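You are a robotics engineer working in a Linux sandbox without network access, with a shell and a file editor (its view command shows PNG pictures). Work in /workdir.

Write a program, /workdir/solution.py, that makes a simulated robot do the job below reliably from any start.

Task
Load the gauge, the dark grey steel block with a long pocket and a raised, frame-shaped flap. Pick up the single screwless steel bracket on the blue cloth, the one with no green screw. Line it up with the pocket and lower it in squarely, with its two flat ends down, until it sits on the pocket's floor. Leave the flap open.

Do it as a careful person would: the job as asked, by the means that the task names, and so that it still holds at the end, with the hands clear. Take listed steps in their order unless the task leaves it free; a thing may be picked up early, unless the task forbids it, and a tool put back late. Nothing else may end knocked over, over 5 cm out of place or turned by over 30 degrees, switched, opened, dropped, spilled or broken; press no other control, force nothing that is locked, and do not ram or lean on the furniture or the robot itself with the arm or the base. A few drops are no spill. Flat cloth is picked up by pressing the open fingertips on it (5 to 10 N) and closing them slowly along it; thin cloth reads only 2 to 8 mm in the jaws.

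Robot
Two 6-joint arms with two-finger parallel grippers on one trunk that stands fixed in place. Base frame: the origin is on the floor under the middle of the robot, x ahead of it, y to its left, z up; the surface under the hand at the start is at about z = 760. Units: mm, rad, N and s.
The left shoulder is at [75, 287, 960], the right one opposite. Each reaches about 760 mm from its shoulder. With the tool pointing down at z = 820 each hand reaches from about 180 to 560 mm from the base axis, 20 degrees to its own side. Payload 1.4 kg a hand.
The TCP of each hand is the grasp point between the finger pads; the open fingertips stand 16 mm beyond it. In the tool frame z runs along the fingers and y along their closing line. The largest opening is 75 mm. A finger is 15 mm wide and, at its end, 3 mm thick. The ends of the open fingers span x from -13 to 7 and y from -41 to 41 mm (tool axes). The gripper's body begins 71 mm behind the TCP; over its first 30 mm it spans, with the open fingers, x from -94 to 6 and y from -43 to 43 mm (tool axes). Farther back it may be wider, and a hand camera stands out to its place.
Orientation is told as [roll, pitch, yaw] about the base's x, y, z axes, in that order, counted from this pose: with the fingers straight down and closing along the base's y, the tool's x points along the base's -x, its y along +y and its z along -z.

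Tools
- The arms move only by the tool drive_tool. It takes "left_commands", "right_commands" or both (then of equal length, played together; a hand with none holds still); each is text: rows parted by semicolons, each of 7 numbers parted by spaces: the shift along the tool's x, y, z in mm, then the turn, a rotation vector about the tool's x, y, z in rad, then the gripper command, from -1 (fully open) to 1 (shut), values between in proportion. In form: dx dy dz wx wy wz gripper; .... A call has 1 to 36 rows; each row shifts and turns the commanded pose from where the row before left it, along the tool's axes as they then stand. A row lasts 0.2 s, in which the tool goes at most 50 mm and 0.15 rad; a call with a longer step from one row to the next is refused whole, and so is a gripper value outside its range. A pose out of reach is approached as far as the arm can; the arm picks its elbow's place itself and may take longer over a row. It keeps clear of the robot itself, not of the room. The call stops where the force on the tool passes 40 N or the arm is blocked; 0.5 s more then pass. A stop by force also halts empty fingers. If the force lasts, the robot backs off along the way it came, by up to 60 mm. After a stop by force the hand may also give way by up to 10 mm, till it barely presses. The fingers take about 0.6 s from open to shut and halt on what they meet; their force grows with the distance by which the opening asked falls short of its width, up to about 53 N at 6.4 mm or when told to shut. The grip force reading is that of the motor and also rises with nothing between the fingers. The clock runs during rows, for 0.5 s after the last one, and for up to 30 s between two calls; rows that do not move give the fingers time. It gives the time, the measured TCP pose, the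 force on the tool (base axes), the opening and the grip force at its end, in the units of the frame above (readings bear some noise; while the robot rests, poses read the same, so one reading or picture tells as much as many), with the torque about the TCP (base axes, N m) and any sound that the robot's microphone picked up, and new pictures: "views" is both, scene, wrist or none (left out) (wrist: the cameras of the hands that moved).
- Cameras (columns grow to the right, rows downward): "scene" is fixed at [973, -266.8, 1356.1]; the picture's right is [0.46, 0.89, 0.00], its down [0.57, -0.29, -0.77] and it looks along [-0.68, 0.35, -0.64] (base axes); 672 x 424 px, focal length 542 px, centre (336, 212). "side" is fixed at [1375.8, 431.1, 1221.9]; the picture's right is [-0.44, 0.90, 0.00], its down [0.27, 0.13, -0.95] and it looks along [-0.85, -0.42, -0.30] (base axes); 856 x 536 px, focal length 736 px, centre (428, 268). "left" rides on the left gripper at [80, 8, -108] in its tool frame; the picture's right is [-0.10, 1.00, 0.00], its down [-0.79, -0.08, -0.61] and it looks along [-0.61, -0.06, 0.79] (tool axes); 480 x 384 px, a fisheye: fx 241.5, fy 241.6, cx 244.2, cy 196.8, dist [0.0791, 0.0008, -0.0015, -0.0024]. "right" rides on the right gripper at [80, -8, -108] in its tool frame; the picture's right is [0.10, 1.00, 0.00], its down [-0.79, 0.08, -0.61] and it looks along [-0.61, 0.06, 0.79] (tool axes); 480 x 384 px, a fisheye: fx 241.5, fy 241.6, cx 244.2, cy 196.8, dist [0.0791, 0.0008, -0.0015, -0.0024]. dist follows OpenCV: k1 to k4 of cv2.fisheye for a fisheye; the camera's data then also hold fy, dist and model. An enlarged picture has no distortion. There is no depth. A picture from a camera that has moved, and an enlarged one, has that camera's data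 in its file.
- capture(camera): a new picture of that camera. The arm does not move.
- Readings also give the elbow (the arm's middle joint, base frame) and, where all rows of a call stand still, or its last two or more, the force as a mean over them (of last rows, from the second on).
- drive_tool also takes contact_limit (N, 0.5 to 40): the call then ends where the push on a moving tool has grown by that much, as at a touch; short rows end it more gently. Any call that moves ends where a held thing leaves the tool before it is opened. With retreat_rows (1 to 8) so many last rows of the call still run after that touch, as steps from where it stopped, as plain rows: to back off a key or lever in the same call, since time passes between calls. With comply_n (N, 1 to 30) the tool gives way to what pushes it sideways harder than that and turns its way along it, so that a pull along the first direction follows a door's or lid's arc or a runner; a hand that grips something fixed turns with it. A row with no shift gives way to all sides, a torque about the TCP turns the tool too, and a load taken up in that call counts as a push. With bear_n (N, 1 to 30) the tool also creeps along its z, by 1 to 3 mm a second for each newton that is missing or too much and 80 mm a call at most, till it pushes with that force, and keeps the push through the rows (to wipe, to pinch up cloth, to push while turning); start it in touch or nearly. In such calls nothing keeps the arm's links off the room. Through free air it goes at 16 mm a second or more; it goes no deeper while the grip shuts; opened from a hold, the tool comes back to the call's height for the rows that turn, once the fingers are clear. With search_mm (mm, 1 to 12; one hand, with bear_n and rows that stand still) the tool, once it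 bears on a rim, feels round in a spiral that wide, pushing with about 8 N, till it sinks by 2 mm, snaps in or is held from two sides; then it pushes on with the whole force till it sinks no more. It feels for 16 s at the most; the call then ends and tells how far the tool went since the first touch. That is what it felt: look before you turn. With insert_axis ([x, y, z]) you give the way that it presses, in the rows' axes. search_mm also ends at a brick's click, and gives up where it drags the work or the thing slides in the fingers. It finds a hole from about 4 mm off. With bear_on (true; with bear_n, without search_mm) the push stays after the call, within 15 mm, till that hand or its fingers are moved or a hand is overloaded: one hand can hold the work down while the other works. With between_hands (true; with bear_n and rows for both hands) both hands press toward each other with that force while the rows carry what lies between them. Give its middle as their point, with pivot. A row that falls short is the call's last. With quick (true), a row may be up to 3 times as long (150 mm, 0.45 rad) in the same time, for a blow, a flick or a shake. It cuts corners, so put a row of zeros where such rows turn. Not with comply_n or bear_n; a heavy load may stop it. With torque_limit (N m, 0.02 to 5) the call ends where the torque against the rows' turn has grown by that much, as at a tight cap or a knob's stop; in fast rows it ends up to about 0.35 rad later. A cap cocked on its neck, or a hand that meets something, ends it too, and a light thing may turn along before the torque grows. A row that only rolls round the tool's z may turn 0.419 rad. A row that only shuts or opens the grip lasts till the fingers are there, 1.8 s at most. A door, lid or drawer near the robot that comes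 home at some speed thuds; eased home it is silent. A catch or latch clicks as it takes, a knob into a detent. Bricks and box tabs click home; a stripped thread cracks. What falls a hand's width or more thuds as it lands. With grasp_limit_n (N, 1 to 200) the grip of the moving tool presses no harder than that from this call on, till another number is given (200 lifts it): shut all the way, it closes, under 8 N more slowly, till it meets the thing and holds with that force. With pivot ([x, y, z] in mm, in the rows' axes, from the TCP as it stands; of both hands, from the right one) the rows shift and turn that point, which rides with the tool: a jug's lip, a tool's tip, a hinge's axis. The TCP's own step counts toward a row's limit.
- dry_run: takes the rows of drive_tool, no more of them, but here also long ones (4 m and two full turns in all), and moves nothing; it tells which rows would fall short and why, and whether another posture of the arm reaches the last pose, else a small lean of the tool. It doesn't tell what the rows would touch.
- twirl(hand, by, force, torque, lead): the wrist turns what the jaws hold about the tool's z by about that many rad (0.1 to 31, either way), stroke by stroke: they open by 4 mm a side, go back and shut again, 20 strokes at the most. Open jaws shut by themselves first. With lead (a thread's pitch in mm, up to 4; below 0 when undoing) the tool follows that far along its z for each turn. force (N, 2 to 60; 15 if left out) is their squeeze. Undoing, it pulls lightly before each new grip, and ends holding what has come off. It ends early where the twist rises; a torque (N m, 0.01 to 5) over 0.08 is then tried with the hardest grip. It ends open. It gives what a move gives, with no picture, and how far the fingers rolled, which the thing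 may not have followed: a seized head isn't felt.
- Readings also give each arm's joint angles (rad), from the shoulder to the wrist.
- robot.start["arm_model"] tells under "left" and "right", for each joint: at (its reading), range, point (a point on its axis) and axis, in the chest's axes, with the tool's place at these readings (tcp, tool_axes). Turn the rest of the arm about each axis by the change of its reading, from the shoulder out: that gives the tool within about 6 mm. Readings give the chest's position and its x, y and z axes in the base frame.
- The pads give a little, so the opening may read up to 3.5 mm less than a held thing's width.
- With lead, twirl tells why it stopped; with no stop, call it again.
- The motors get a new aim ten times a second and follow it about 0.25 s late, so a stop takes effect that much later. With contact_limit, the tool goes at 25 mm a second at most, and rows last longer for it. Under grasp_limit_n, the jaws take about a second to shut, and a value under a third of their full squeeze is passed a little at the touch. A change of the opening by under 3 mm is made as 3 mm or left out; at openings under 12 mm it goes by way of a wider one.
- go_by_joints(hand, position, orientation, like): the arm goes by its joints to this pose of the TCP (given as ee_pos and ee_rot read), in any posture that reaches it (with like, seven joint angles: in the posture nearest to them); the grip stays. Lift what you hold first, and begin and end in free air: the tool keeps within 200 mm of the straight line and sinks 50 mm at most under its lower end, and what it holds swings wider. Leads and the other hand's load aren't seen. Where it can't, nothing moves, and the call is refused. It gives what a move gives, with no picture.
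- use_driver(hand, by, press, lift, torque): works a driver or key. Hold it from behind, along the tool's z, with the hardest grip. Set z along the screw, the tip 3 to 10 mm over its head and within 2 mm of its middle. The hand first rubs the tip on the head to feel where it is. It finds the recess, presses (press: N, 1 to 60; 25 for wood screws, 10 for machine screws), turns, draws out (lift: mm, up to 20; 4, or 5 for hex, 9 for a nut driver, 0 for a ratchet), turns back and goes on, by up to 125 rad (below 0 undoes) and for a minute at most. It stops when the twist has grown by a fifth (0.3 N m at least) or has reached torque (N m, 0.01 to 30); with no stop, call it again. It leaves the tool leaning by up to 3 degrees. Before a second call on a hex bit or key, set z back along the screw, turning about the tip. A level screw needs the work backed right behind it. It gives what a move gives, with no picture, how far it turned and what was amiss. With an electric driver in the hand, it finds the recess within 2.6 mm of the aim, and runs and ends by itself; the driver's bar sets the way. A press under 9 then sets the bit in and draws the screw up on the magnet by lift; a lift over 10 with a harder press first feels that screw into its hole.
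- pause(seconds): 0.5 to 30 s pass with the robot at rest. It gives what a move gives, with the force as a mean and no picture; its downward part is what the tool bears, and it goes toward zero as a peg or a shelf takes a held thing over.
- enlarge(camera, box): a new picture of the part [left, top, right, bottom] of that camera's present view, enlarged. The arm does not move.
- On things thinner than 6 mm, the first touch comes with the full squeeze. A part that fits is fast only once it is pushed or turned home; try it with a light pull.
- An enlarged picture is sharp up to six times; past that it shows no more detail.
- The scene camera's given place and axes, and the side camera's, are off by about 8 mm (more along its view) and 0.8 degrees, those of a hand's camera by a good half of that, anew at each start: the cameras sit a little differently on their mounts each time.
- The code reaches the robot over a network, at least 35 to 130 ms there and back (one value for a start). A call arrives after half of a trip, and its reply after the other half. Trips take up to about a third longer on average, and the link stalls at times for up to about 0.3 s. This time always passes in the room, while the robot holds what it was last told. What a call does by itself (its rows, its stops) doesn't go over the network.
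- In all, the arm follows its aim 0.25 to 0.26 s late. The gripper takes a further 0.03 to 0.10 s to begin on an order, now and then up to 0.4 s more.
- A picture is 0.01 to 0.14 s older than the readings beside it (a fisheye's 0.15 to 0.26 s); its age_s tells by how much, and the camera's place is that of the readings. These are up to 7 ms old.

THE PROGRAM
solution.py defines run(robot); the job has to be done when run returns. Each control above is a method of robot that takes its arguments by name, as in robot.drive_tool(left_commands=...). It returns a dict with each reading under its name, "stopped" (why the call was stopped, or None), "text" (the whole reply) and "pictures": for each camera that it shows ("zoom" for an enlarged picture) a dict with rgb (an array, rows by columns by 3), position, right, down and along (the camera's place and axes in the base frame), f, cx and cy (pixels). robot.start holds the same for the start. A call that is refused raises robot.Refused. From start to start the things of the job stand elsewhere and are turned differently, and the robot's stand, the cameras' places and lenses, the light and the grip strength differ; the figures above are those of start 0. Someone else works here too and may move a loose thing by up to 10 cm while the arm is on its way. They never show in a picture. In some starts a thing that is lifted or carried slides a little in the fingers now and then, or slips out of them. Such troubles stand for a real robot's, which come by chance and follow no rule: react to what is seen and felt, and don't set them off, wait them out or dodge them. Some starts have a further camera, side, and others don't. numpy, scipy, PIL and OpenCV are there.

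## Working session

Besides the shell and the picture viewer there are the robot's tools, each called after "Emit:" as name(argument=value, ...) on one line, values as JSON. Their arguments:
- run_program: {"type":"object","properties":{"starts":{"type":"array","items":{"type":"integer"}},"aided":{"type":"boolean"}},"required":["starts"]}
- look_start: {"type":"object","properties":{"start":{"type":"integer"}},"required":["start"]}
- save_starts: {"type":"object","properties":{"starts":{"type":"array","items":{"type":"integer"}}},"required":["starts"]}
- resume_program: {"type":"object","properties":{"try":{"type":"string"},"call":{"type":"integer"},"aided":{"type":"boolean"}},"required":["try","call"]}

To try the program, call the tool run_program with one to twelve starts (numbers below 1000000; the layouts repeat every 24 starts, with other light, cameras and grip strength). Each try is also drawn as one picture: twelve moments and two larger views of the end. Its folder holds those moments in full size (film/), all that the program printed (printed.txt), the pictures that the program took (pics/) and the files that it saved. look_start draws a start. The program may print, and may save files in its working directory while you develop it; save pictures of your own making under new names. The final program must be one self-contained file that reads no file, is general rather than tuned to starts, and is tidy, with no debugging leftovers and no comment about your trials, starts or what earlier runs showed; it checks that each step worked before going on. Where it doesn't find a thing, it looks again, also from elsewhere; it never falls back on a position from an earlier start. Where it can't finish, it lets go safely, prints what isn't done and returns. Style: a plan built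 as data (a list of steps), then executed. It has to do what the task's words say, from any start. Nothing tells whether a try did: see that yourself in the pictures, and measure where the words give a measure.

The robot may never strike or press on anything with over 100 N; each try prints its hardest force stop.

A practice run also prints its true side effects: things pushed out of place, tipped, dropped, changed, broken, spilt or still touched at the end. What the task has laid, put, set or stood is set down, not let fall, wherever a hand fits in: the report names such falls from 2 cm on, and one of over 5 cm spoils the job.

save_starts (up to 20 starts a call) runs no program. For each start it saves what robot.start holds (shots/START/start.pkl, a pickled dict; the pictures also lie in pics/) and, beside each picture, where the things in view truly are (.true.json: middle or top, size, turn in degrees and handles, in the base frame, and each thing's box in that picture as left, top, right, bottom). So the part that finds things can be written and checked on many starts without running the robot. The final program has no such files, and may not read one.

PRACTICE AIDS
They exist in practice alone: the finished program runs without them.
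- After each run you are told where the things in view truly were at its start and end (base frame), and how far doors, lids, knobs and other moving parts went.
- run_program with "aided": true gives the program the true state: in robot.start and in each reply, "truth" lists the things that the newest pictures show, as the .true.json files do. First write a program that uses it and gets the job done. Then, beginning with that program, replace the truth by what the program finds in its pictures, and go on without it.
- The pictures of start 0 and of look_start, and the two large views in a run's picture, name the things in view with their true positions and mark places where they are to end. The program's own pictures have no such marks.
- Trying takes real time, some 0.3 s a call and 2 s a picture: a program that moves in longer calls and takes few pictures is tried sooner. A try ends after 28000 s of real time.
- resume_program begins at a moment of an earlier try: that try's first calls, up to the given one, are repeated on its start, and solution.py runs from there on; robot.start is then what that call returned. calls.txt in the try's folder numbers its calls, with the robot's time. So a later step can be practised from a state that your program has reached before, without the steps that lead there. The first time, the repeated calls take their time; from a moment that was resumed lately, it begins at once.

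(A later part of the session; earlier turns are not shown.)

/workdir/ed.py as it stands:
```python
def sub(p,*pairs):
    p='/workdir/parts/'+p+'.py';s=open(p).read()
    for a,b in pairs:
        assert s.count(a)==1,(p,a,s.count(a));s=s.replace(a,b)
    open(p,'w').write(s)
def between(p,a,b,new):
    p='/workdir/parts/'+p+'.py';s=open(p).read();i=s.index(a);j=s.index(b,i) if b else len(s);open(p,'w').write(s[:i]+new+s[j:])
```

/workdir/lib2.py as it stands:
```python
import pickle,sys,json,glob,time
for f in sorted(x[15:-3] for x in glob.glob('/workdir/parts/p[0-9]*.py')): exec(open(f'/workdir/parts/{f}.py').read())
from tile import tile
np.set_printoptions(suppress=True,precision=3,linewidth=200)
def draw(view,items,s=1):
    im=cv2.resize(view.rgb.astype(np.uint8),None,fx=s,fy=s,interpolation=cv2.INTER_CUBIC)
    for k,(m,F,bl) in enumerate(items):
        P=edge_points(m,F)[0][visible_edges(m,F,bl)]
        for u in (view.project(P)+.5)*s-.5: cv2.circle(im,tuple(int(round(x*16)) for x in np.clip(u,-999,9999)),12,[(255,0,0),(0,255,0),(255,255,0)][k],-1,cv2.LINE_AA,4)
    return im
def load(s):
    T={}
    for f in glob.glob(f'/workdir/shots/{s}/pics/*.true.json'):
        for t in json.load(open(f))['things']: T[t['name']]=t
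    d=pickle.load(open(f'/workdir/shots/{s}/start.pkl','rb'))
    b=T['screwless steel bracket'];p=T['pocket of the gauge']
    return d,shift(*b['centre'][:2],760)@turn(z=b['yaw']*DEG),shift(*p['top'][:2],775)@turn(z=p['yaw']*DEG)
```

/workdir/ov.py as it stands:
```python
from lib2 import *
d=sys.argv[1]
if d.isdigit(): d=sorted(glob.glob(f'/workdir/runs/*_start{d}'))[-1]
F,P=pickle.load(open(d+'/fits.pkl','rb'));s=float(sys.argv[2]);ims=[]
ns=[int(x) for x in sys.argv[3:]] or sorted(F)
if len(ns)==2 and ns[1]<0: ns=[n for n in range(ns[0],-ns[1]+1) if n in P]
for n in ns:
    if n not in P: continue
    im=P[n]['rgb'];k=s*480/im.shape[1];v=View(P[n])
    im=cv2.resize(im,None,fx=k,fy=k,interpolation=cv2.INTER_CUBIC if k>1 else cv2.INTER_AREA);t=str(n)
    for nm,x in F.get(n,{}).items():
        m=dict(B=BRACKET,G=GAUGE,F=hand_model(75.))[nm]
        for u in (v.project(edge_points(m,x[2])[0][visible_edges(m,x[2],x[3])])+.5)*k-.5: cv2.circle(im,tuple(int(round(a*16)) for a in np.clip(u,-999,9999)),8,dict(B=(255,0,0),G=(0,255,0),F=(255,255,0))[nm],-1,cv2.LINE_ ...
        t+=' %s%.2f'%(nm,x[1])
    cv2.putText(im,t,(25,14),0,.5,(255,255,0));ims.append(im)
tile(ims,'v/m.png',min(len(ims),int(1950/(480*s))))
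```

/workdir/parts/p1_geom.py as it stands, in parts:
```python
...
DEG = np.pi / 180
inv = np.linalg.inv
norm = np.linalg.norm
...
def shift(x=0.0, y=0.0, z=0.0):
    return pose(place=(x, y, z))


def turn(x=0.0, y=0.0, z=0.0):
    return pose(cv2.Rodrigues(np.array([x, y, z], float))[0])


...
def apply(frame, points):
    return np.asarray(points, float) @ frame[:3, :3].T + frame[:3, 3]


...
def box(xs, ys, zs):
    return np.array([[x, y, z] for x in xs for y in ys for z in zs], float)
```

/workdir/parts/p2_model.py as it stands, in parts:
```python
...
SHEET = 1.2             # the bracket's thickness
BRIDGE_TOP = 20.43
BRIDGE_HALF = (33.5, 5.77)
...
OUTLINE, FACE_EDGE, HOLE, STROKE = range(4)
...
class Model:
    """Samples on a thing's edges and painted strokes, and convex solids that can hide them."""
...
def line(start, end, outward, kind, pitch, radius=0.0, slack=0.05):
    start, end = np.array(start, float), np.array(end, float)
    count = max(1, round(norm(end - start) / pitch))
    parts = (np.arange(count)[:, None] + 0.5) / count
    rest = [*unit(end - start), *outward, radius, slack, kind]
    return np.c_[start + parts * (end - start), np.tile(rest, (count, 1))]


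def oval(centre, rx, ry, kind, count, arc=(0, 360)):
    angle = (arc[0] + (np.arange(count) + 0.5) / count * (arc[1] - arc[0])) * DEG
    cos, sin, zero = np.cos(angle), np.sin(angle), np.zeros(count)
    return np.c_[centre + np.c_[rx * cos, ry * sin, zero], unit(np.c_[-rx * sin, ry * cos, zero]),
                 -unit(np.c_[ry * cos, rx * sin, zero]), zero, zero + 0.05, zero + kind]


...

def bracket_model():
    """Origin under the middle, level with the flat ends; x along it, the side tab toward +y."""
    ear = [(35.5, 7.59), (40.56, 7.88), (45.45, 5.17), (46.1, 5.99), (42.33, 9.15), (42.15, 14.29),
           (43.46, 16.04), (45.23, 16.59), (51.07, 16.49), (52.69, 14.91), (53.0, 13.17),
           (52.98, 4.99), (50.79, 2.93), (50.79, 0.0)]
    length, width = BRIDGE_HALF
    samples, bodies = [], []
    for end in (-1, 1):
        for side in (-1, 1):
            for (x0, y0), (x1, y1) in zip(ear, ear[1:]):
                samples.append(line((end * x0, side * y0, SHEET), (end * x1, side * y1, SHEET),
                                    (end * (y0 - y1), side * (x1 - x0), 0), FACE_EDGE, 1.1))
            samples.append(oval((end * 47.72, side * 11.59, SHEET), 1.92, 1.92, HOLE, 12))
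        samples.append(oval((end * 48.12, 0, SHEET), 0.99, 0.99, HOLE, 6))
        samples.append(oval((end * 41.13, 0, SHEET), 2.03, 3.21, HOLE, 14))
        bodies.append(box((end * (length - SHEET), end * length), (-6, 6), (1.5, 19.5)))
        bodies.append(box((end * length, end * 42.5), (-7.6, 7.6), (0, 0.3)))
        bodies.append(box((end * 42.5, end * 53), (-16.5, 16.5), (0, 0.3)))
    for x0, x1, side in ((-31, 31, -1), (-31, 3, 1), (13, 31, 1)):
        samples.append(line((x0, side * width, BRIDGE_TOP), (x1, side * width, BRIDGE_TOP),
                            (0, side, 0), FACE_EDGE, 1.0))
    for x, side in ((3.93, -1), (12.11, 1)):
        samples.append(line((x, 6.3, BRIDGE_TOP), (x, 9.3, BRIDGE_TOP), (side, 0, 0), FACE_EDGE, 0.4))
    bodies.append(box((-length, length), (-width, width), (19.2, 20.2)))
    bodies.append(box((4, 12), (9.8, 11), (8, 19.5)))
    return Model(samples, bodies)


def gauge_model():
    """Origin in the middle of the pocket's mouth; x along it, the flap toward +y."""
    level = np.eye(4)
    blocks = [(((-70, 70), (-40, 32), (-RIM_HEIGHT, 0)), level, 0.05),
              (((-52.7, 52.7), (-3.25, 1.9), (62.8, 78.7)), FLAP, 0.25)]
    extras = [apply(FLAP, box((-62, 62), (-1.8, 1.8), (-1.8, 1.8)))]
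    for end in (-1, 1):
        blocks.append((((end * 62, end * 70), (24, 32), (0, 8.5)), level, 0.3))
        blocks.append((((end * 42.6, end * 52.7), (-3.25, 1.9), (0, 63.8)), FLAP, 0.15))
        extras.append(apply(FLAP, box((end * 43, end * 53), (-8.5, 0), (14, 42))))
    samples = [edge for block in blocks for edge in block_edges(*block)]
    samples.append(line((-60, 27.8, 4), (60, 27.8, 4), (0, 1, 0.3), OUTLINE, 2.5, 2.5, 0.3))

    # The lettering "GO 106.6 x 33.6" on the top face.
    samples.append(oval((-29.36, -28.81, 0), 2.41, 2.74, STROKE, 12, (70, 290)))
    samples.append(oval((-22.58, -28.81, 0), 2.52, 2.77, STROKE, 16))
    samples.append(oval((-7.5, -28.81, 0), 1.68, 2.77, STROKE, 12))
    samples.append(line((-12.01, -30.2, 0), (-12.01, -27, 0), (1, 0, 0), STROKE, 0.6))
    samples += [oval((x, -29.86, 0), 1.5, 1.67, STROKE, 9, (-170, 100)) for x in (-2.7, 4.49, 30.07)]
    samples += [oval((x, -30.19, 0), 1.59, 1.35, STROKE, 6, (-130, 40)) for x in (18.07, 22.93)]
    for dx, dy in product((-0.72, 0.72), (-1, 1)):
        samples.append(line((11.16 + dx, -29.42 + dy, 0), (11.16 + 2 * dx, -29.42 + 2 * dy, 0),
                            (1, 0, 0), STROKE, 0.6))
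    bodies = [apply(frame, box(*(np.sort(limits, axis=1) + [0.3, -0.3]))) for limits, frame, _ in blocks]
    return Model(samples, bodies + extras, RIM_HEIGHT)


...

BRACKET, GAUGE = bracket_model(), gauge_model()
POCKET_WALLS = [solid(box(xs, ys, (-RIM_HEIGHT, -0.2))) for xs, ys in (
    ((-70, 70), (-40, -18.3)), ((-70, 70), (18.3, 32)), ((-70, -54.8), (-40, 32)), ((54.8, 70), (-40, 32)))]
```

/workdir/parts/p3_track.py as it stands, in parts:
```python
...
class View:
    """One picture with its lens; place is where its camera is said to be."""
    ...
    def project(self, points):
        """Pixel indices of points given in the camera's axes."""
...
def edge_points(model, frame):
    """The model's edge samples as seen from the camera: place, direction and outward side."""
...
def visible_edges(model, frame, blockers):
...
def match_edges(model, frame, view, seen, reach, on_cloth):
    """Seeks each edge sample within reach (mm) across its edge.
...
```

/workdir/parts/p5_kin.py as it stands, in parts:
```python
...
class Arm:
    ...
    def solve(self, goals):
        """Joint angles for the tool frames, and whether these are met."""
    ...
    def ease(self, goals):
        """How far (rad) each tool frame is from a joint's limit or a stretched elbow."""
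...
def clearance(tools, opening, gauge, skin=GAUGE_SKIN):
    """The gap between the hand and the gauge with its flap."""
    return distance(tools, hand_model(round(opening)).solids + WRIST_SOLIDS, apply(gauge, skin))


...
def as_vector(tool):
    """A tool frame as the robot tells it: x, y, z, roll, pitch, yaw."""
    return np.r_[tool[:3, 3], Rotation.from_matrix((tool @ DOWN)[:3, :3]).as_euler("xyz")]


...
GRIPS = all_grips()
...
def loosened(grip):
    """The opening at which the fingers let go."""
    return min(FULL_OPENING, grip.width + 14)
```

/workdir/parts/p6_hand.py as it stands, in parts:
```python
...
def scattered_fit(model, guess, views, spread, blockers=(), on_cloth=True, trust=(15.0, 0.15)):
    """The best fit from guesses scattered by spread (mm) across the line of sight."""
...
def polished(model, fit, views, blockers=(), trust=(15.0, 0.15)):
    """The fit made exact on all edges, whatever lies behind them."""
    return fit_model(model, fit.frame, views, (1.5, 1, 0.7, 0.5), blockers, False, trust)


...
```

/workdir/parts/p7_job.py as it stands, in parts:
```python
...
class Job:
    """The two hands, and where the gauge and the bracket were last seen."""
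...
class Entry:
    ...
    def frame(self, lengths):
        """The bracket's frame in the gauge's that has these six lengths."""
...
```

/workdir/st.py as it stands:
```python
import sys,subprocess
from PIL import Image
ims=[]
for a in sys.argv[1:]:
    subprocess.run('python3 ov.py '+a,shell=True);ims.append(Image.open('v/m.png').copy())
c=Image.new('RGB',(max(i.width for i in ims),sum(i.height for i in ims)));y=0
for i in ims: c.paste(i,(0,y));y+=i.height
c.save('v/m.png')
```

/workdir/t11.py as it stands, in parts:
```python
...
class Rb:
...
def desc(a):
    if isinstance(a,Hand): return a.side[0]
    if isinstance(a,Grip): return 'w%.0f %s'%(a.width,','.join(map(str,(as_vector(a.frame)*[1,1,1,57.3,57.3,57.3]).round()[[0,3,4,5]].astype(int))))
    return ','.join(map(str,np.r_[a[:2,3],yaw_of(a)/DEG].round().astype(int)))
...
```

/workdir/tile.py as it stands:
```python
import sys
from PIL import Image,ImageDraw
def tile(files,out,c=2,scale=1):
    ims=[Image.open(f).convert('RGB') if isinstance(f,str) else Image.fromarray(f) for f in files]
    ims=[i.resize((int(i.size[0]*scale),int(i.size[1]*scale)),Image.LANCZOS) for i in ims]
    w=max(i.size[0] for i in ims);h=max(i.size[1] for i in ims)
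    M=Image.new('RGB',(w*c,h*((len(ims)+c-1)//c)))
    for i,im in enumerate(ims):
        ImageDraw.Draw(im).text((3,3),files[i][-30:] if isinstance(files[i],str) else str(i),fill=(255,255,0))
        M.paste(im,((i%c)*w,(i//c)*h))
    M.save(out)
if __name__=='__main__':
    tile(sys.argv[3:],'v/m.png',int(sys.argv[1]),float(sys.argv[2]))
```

View /workdir/v/m.png

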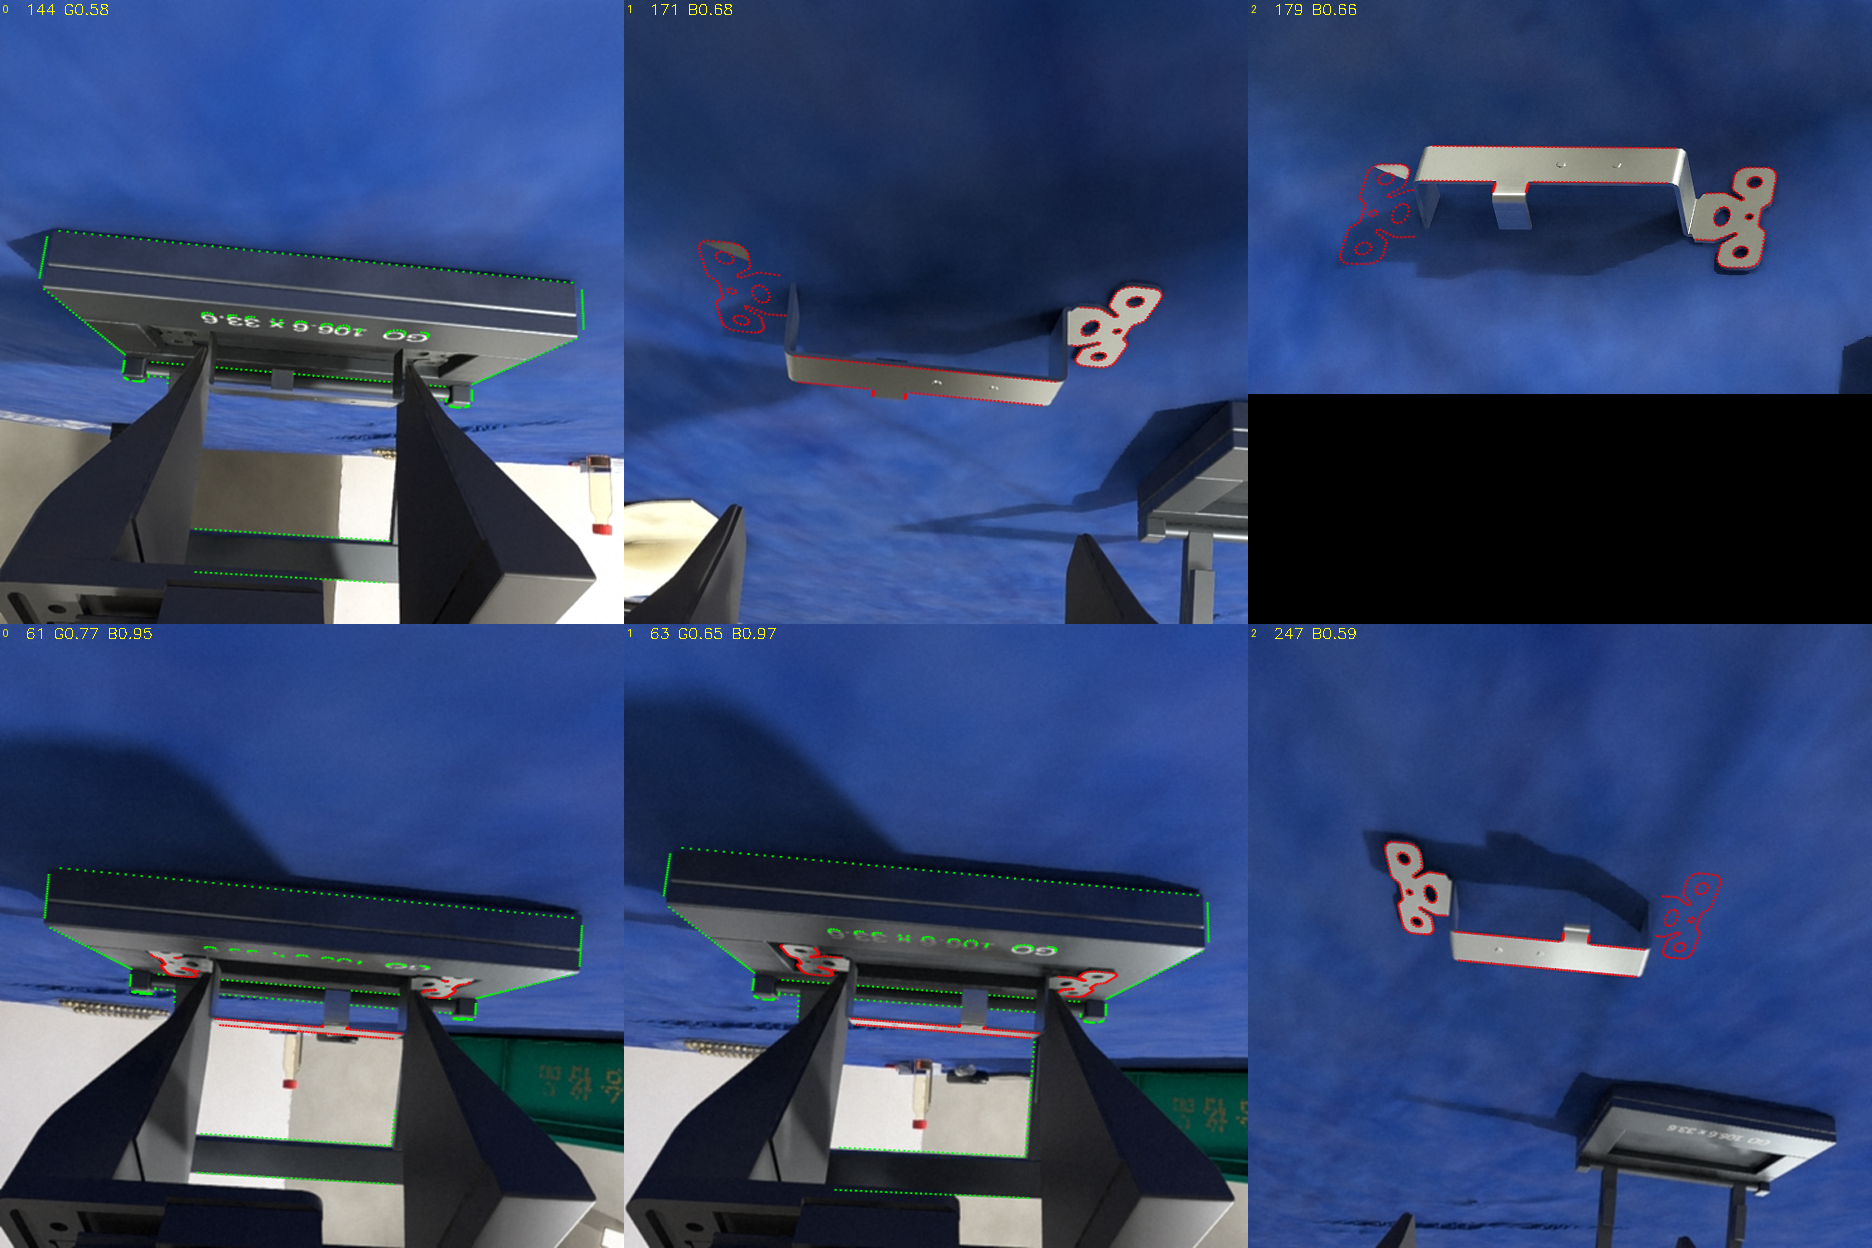

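```bash
cd /workdir && cat > t16.py <<'E'
from lib2 import *
def mk(p):
    S={}
    for e in(-1,1):
        S['end',e]=line((e*p['ex'],-4.5,BRIDGE_TOP-p['r']),(e*p['ex'],4.5,BRIDGE_TOP-p['r']),(e,0,1),OUTLINE,.5,p['r'])
        for s in(-1,1):
            S['legtop',e,s]=line((e*p['lx'],s*p['y0'],17),(e*(p['lx']+p['lx1'])/2,s*(p['y0']+p['y1'])/2,11),(0,s,0),OUTLINE,1,.7)
            S['legbot',e,s]=line((e*(p['lx']+p['lx1'])/2,s*(p['y0']+p['y1'])/2,11),(e*p['lx1'],s*p['y1'],5),(0,s,0),OUTLINE,1,.7)
        S['tab',e]=line((8.02+e*p['tx'],p['ty'],17.5),(8.02+e*p['tx'],p['ty'],9),(e,0,0),OUTLINE,1,.7)
    S['tabend',]=line((5,p['ty'],p['tz']),(11,p['ty'],p['tz']),(0,0,-1),OUTLINE,1,.7)
    return Model(list(S.values()),BRACKET.bodies),np.concatenate([[k[0]]*len(v) for k,v in S.items()])
D=[]
for d in sorted(glob.glob('runs/013_*')):
    F,P=pickle.load(open(d+'/fits.pkl','rb'))
    for n,f in F.items():
        if 'B' in f and 'G' not in f and f['B'][1]>.96 and n in P and P[n]['f']/norm(f['B'][2][:3,3])>2 and norm(f['B'][2][:3,3])<400: D.append((View(P[n]),f['B'][2],f['B'][3]))
print(len(D))
p=dict(ex=31.5,r=2,lx=32.9,lx1=32.9,y0=5.3,y1=6.6,tx=3.5,ty=10.4,tz=8.6)
for it,reach in enumerate((2,1.5,1,.7,.7,.5)):
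    M,names=mk(p);A=[];b=[];nm=[];w=[];Ms=[mk({**p,k:p[k]+.01})[0] for k in p]
    for v,fr,bl in D:
        m=match_edges(M,fr,v,visible_edges(M,fr,bl),reach,False)
        if m is None: continue
        i,found,nor,sc,stg,_=m;px=v.project(edge_points(M,fr)[0][i])
        A.append(np.stack([np.sum((v.project(edge_points(X,fr)[0][i])-px)*nor,1)/sc/.01 for X in Ms],1));b.append(np.sum((found-px)*nor,1)/sc);w.append(stg);nm.append(names[i])
    A,b,w,nm=map(np.concatenate,(A,b,w,nm));x=np.zeros(len(p))
    for _ in range(8):
        W=w/(1+((b-A@x)/(.3*reach))**2)**2;x=np.linalg.solve(A.T@(A*W[:,None])+np.eye(len(p)),A.T@(W*b))
    p={k:round(p[k]+dx,2) for k,dx in zip(p,x)};r=b-A@x
    print({k:float(v) for k,v in p.items()},{str(k):(int((nm==k).sum()),round(float(((abs(r)<.35)&(w>0))[nm==k].mean()),2)) for k in sorted(set(nm))})
M,_=mk(p);ims=[]
for v,fr,bl in D[1::6][:6]:
    im=draw(v,[(M,fr,bl)],2);u=v.project(apply(fr,box((-45,45),(-12,12),(0,22))))*2;lo=np.maximum(u.min(0),0).astype(int);hi=u.max(0).astype(int);im=im[lo[1]:hi[1],lo[0]:hi[0]];k=min(620/im.shape[1],420/im.shape[0]);ims.append(cv2.resize(im,None,fx=k,fy=k))
tile(ims,'v/m.png',3)
E
python3 t16.py
```

```text
39
{'ex': 31.49, 'r': 1.53, 'lx': 32.83, 'lx1': 32.8, 'y0': 5.12, 'y1': 5.12, 'tx': 3.37, 'ty': 10.92, 'tz': 9.44} {'end': (246, 0.99), 'legbot': (589, 0.89), 'legtop': (460, 0.87), 'tab': (500, 0.92), 'tabend': (198, 0.94)}
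{'ex': 31.48, 'r': 1.54, 'lx': 32.84, 'lx1': 32.81, 'y0': 5.11, 'y1': 5.14, 'tx': 3.37, 'ty': 10.92, 'tz': 9.34} {'end': (100, 1.0), 'legbot': (539, 0.97), 'legtop': (441, 0.94), 'tab': (500, 0.94), 'tabend': (96, 0.96)}
{'ex': 31.48, 'r': 1.55, 'lx': 32.84, 'lx1': 32.8, 'y0': 5.11, 'y1': 5.14, 'tx': 3.37, 'ty': 10.91, 'tz': 9.33} {'end': (100, 1.0), 'legbot': (538, 0.99), 'legtop': (441, 0.96), 'tab': (500, 0.95), 'tabend': (102, 0.96)}
{'ex': 31.48, 'r': 1.56, 'lx': 32.84, 'lx1': 32.8, 'y0': 5.11, 'y1': 5.14, 'tx': 3.37, 'ty': 10.91, 'tz': 9.33} {'end': (100, 1.0), 'legbot': (538, 0.99), 'legtop': (441, 0.96), 'tab': (500, 0.95), 'tabend': (108, 0.96)}
{'ex': 31.48, 'r': 1.57, 'lx': 32.84, 'lx1': 32.8, 'y0': 5.11, 'y1': 5.14, 'tx': 3.37, 'ty': 10.91, 'tz': 9.33} {'end': (100, 1.0), 'legbot': (538, 0.99), 'legtop': (441, 0.96), 'tab': (500, 0.95), 'tabend': (108, 0.96)}
{'ex': 31.48, 'r': 1.58, 'lx': 32.85, 'lx1': 32.8, 'y0': 5.11, 'y1': 5.14, 'tx': 3.37, 'ty': 10.9, 'tz': 9.32} {'end': (100, 1.0), 'legbot': (538, 0.99), 'legtop': (441, 0.97), 'tab': (500, 0.95), 'tabend': (108, 0.96)}
```

View /workdir/v/m.png

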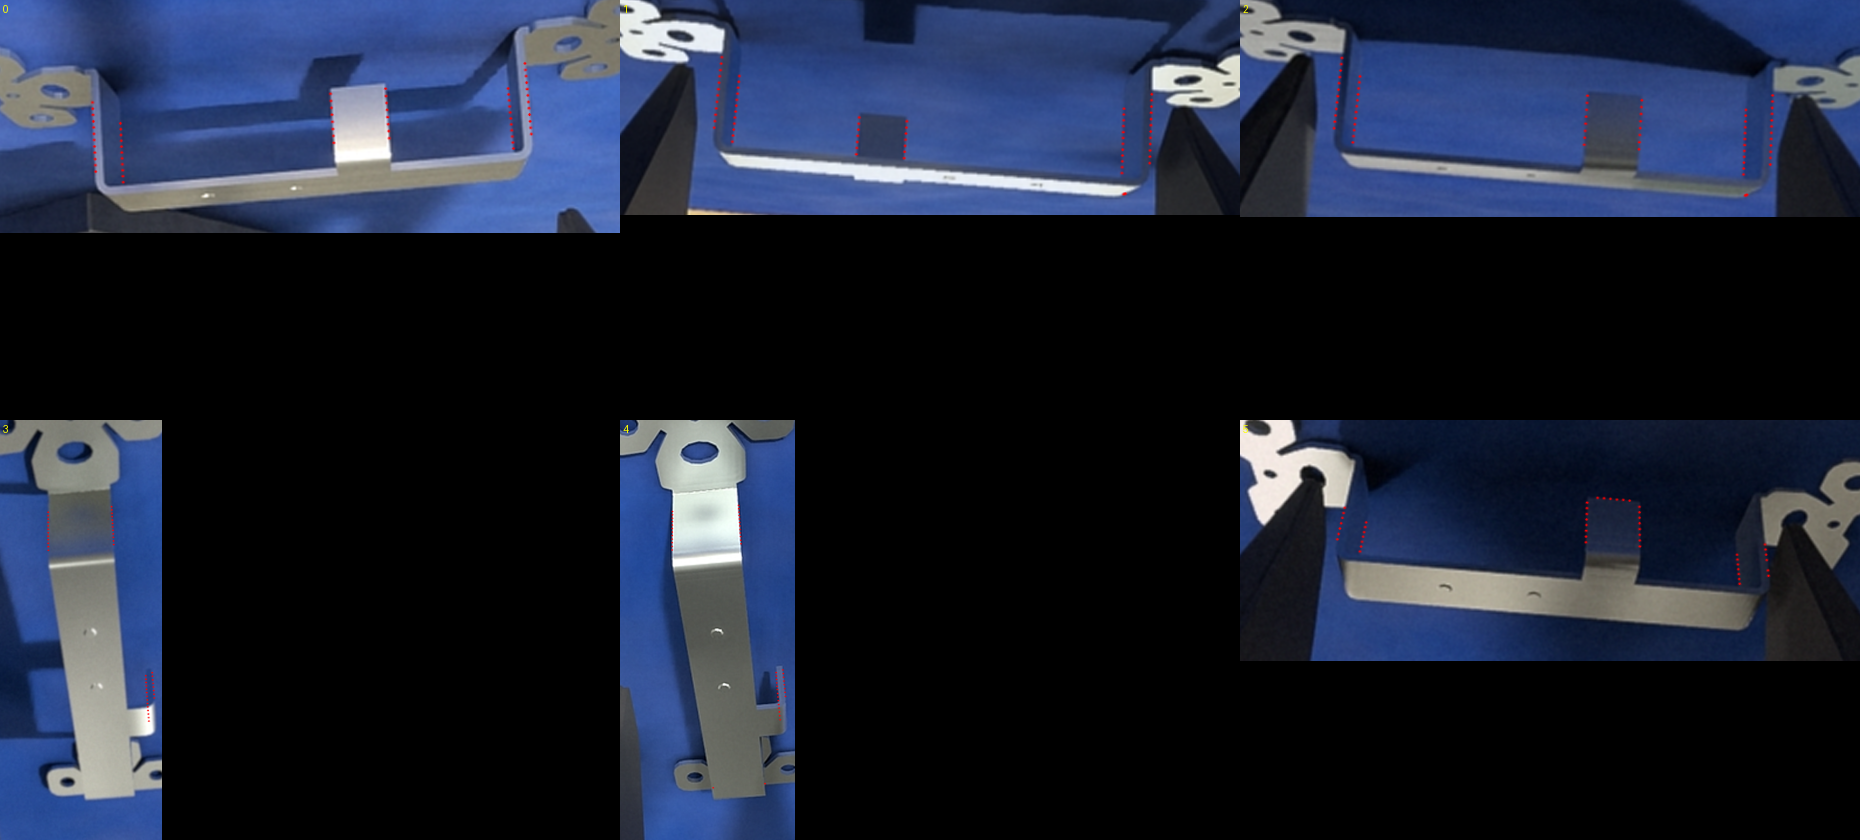

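```bash
cd /workdir && python3 - <<'E'
from ed import *
between('p2_model','def bracket_model','def gauge_model','''def bracket_model(flat_ends):
    """Origin under the middle, level with the flat ends; x along it, the side tab toward +y."""
    length, width = BRIDGE_HALF
    samples = [line((5, 10.9, 9.32), (11, 10.9, 9.32), (0, 0, -1), OUTLINE, 1.0, 0.7)]
    bodies = [box((1 - length, length - 1), (-width, width), (19.2, 20.2)),
              box((4.1, 11.9), (width, 10), (19.2, 20.2)), box((4.1, 11.9), (10.3, 11.5), (8.9, 19))]
    for x0, x1, side in ((-31, 31, -1), (-31, 3, 1), (13, 31, 1)):
        samples.append(line((x0, side * width, BRIDGE_TOP), (x1, side * width, BRIDGE_TOP),
                            (0, side, 0), FACE_EDGE, 1.0))
    for end in (-1, 1):
        x, top = 8.02 + end * 4.09, BRIDGE_TOP
        samples.append(line((x, 6.3, top), (x, 9.3, top), (end, 0, 0), FACE_EDGE, 0.4))
        samples.append(line((x - 0.7 * end, 10.9, 10), (x - 0.7 * end, 10.9, 17.5), (end, 0, 0), OUTLINE, 0.8, 0.7))
        samples.append(line((end * 31.48, -4.5, 18.85), (end * 31.48, 4.5, 18.85), (end, 0, 1), OUTLINE, 0.6, 1.58))
        for y in (-5.12, 5.12):
            samples.append(line((end * 32.83, y, 5), (end * 32.83, y, 17), (0, y, 0), OUTLINE, 1.0, 0.7))
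        bodies.append(box((end * (length - SHEET), end * length), (-width, width), (1.5, 19)))

    ear = [(35.5, 7.59), (40.56, 7.88), (45.45, 5.17), (46.1, 5.99), (42.33, 9.15), (42.15, 14.29),
           (43.46, 16.04), (45.23, 16.59), (51.07, 16.49), (52.69, 14.91), (53.0, 13.17),
           (52.98, 4.99), (50.79, 2.93), (50.79, 0.0)]
    for end in flat_ends:
        for side in (-1, 1):
            for (x0, y0), (x1, y1) in zip(ear, ear[1:]):
                samples.append(line((end * x0, side * y0, SHEET), (end * x1, side * y1, SHEET),
                                    (end * (y0 - y1), side * (x1 - x0), 0), FACE_EDGE, 1.1))
            samples.append(oval((end * 47.72, side * 11.59, SHEET), 1.92, 1.92, HOLE, 12))
        samples.append(oval((end * 48.12, 0, SHEET), 0.99, 0.99, HOLE, 6))
        samples.append(oval((end * 41.13, 0, SHEET), 2.03, 3.21, HOLE, 14))
        bodies.append(box((end * length, end * 42.5), (-7.6, 7.6), (0, 0.3)))
        bodies.append(box((end * 42.5, end * 53), (-16.5, 16.5), (0, 0.3)))
    return Model(samples, bodies)


''')
sub('p2_model',('BRACKET, GAUGE = bracket_model(), gauge_model()\n','BRACKET, GAUGE = bracket_model((-1, 1)), gauge_model()\nBRIDGE = bracket_model(())      # what shows of the bracket where folds of the cloth cover its flat ends\n'))
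E
cat > t17.py <<'E'
from lib2 import *
def six(T): return np.r_[T[:3,3],Rotation.from_matrix(T[:3,:3]).as_euler('xyz')/DEG].round(1)
for s,ns in((0,(4,16,168,171,174,179)),(1,(4,11,247)),(4,(4,15,21,24,67)),(7,(4,)),(10,(4,))):
    F,P=pickle.load(open(f'runs/013_start{s}/fits.pkl','rb'))
    for n in ns:
        _,sh,fr,bl,c=F[n]['B'];v=[View(P[n])];o=[]
        for M in(BRACKET,BRIDGE):
            r=scattered_fit(M,fr@shift(3,2,1)@turn(.03,0,.03),v,4.,bl,n!=67);f=polished(M,r,v,bl);o.append('%.2f %.2f/%d %s'%(r.share,f.share,f.count,six(inv(fr)@f.frame)))
        print(s,n,'%.2f'%sh,*o)
E
python3 t17.py | sed 's/  */ /g'; python3 st.py "4 1.3 60 67" "0 1.3 4"
```

```text
0 4 1.00 0.92 0.99/439 [-0. 0.1 -0.1 -0. 0. 0. ] 0.80 0.99/185 [ 0.4 -0.6 0.8 0.3 -0.3 -0.2]
0 16 0.99 0.96 0.99/463 [-0. 0.1 0.1 -0. -0. 0. ] 0.85 1.00/214 [ 0.1 0.5 0.6 -0.1 -0.2 0.2]
0 168 0.69 0.66 0.73/332 [ 0. -0.2 0.2 0. -0. -0. ] 0.89 1.00/194 [ 0. -0.3 0.4 0.1 0.2 0.1]
0 171 0.68 0.67 0.76/353 [ 0. -0.1 0.1 0. -0. -0.1] 0.88 1.00/204 [-0. -0.1 0.1 -0. 0.1 0.2]
0 174 0.66 0.56 0.76/365 [ 0. -0.3 0.1 0.1 -0.1 -0.2] 0.78 1.00/216 [ 0. -0.4 0.2 -0.1 -0.1 -0.2]
0 179 0.66 0.73 0.79/366 [-0.1 0.4 0.5 -0. 0. -0. ] 0.97 0.99/205 [-0.5 1.4 1.6 -0. -0.1 0.1]
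1 4 1.00 0.97 0.99/390 [-0.3 -0.2 0.3 0. 0. 0. ] 0.80 0.98/185 [-8.7 -7.7 10.2 -0.7 1.2 0.9]
1 11 1.00 0.95 0.98/448 [ 0. 0. 0.1 -0. 0. -0. ] 0.78 0.90/192 [ 1.1 -2.8 -2.3 -1.7 -0.8 0.8]
1 247 0.59 0.49 0.65/318 [-0.1 -0.8 -0.8 -0. 0.4 -0.4] 0.67 0.90/199 [ 0. -1.8 -1.3 -1. 0.3 -0.2]
4 4 1.00 0.95 0.97/451 [ 0.1 0.2 0.5 -0. -0.1 0.1] 0.87 0.94/197 [ 1.1 1.9 3.4 0.3 -1. 0.5]
4 15 0.97 0.96 0.97/407 [-0. -0. 0. 0. -0. 0.] 0.79 0.88/182 [ 1.5 -0. 1.9 -0.1 -10.3 0. ]
4 21 0.99 0.94 0.99/413 [-0. 0. 0. 0. 0. 0.] 0.86 0.95/194 [ 0.4 -0. -0.3 0. -0.2 0. ]
4 24 0.99 0.95 0.99/408 [-0. 0. 0. 0. 0. 0.] 0.86 0.96/196 [ 0.2 -0.1 -0.1 -0.1 -0.1 0. ]
4 67 0.58 0.60 0.61/245 [ 0. 0. 0. 0. -0. 0.] 0.94 0.92/150 [ 0. -0.1 0. -0.4 -0.1 0.1]
7 4 0.99 0.98 0.99/425 [ 0.3 -0.1 -0.7 0. -0.1 0. ] 0.75 0.98/205 [-1.1 -0. 1.6 -0.4 0.3 -0.1]
10 4 1.00 0.98 1.00/408 [-0. -0. 0. 0. 0. 0.] 0.84 0.98/184 [-6.8 -7.8 9.2 -0.8 1.3 1.1]
```

View /workdir/v/m.png

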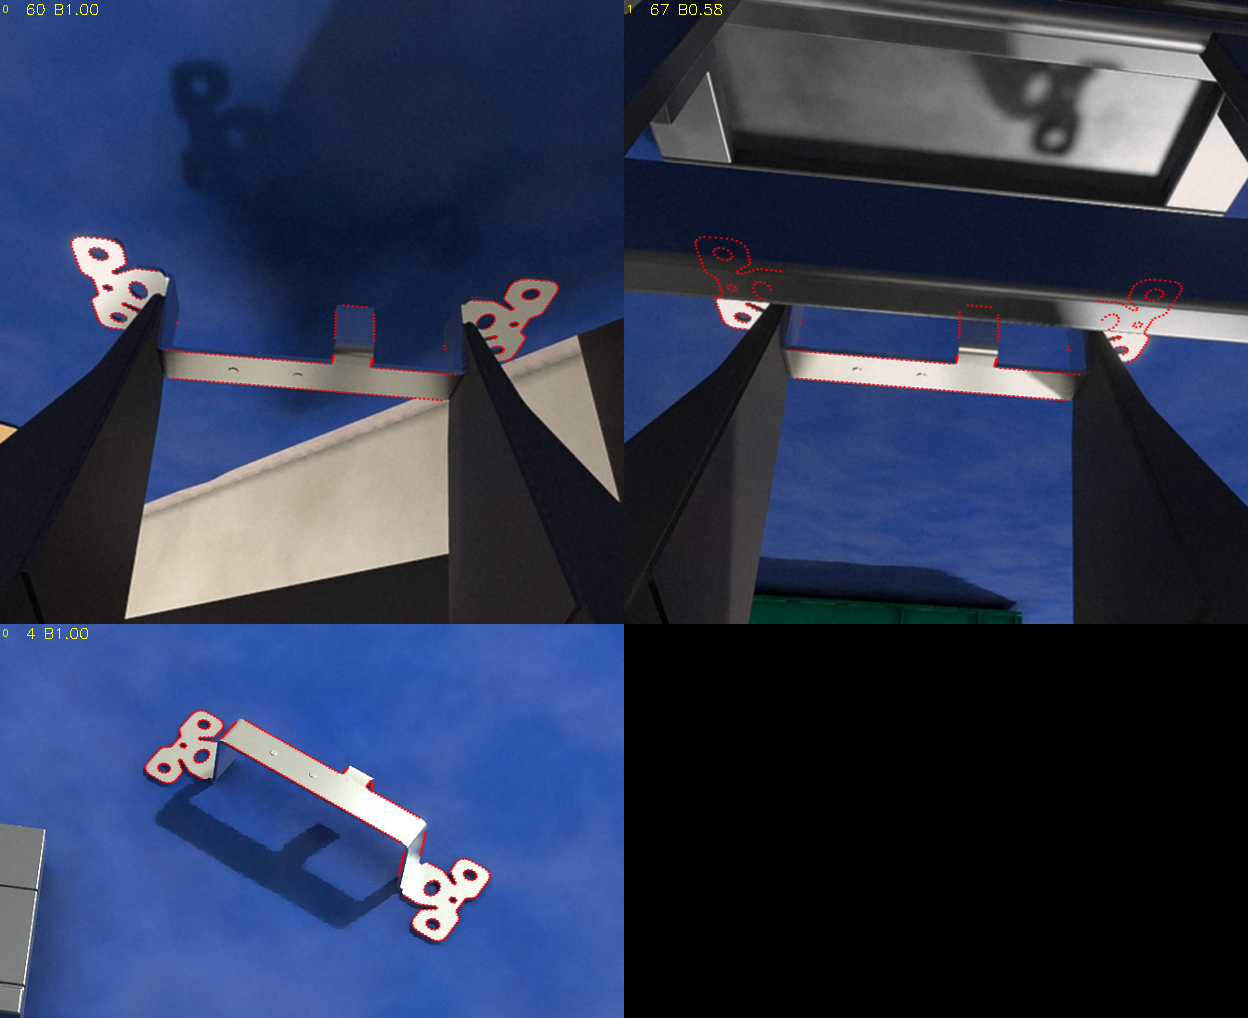

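```bash
cd /workdir && cat > t18.py <<'E'
from t11 import *
G=np.eye(4)
for g in GRIPS:
    v=(as_vector(g.frame)*[1,1,1,57.3,57.3,57.3]).round()
    if g.width<20 and v[0]<0 and abs(v[5])<6 and -10<v[3]<=0 and abs(g.frame[0,1])<.01: print(desc(g),clearance(shift(z=-6)@g.frame,loosened(g),G).round(1),clearance(shift(z=-6)@turn(z=np.pi)@g.frame,loosened(g),G).round(1),end=' ; ')
print()
for s in(4,0,14,18):
    d,B,G=load(s);j=Job(Rb(d));R=[]
    for h in j.hands.values():
        for f in(0,1):
            gs=[g for g in GRIPS if g.width>20 or (abs(g.frame[0,1])<.01 and g.frame[0,3]<0 and abs(g.frame[2,1])<.15)]
            T=np.array([G@shift(z=-6)@turn(z=f*np.pi)@g.frame for g in gs]);E=h.ease(T)
            for g,t,e in zip(gs,T,E):
                if e>.05:
                    c=clearance(t,loosened(g),G)[0]
                    if c>-1 and f==0: R.append((-round(e,2),h.side[0],desc(g),'room %.0f camy %.0f'%(c,(inv(G)@t@h.mount)[1,3])))
    print(s,*[' '.join(map(str,r)) for r in sorted(R)[:16:2]],sep='\n   ')
E
python3 t18.py
```

```text
w12 -14,0,0,0 [1.3] [1.3] ; w12 -14,-7,0,0 [-6.6] [4.4] ; w12 -15,0,-4,0 [1.7] [1.6] ; w12 -15,-7,-4,0 [-6.] [4.4] ; w12 -15,0,-8,0 [1.8] [1.7] ; w12 -15,-7,-8,1 [-6.1] [4.4] ; w12 -16,0,-12,0 [1.7] [1.9] ; w12 -16,-7,-12,1 [-6.1] [4.4] ; w12 -16,0,-16,0 [1.8] [1.9] ; w12 -16,-7,-16,2 [-6.] [4.3] ; w12 -17,0,-20,0 [1.8] [1.6] ; w12 -17,-7,-20,3 [-6.1] [4.3] ; w12 -17,0,-24,0 [0.8] [0.8] ; w12 -17,-8,-24,3 [-6.2] [4.2] ; w12 -18,0,-28,0 [0.8] [0.8] ; w12 -18,-8,-28,4 [-6.4] [4.2] ; w12 -19,0,-32,0 [0.1] [0.1] ; w12 -19,-8,-32,4 [-6.3] [2.9] ; w12 -19,0,-36,0 [-2.] [-2.] ; w12 -19,-9,-36,5 [-6.9] [1.] ; w12 -19,0,-40,0 [-2.6] [-2.6] ; w12 -20,0,-44,0 [-2.6] [-2.6] ; w12 -20,0,-48,0 [-2.9] [-2.9] ; 
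4
   -0.32 r w12 -8,-10,-48,-172 room 0 camy 5
   -0.26 l w12 -8,-10,-48,-172 room 0 camy -10
   -0.2 l w12 -8,-10,-44,-173 room 2 camy -12
   -0.18 r w12 -9,-9,-36,-175 room 4 camy 1
   -0.14 r w12 -11,0,-24,180 room 1 camy 7
   -0.13 r w12 -9,-8,-32,-176 room 4 camy 0
   -0.1 r w12 -11,0,-20,180 room 2 camy 7
   -0.05 l w12 -9,-9,-36,-175 room 4 camy -14
0
   -0.51 r w12 -8,-10,-48,-172 room 0 camy 6
   -0.4 r w12 -9,-9,-40,-174 room 4 camy 4
   -0.27 r w12 -9,-8,-32,-176 room 4 camy 1
   -0.24 r w67 0,0,-48,90 room 10 camy -145
   -0.21 r w67 0,0,-44,90 room 10 camy -143
   -0.17 l w67 0,0,-44,90 room 10 camy -144
   -0.14 r w67 0,0,-36,90 room 11 camy -137
   -0.11 r w67 0,0,-32,90 room 9 camy -133
14
   -0.17 r w67 0,0,-48,90 room 10 camy -145
18
   -0.92 r w67 0,0,-40,90 room 11 camy -140
   -0.84 r w67 0,0,-36,90 room 11 camy -136
   -0.76 r w67 0,0,-32,90 room 9 camy -132
   -0.66 l w12 -20,10,-44,-7 room 1 camy 4
   -0.52 l w12 -19,9,-36,-5 room 1 camy 2
   -0.45 r w12 -12,-7,-12,-179 room 4 camy -3
   -0.45 r w12 -13,-7,-8,-179 room 4 camy -4
   -0.45 r w12 -15,7,-8,-1 room 4 camy -21
```

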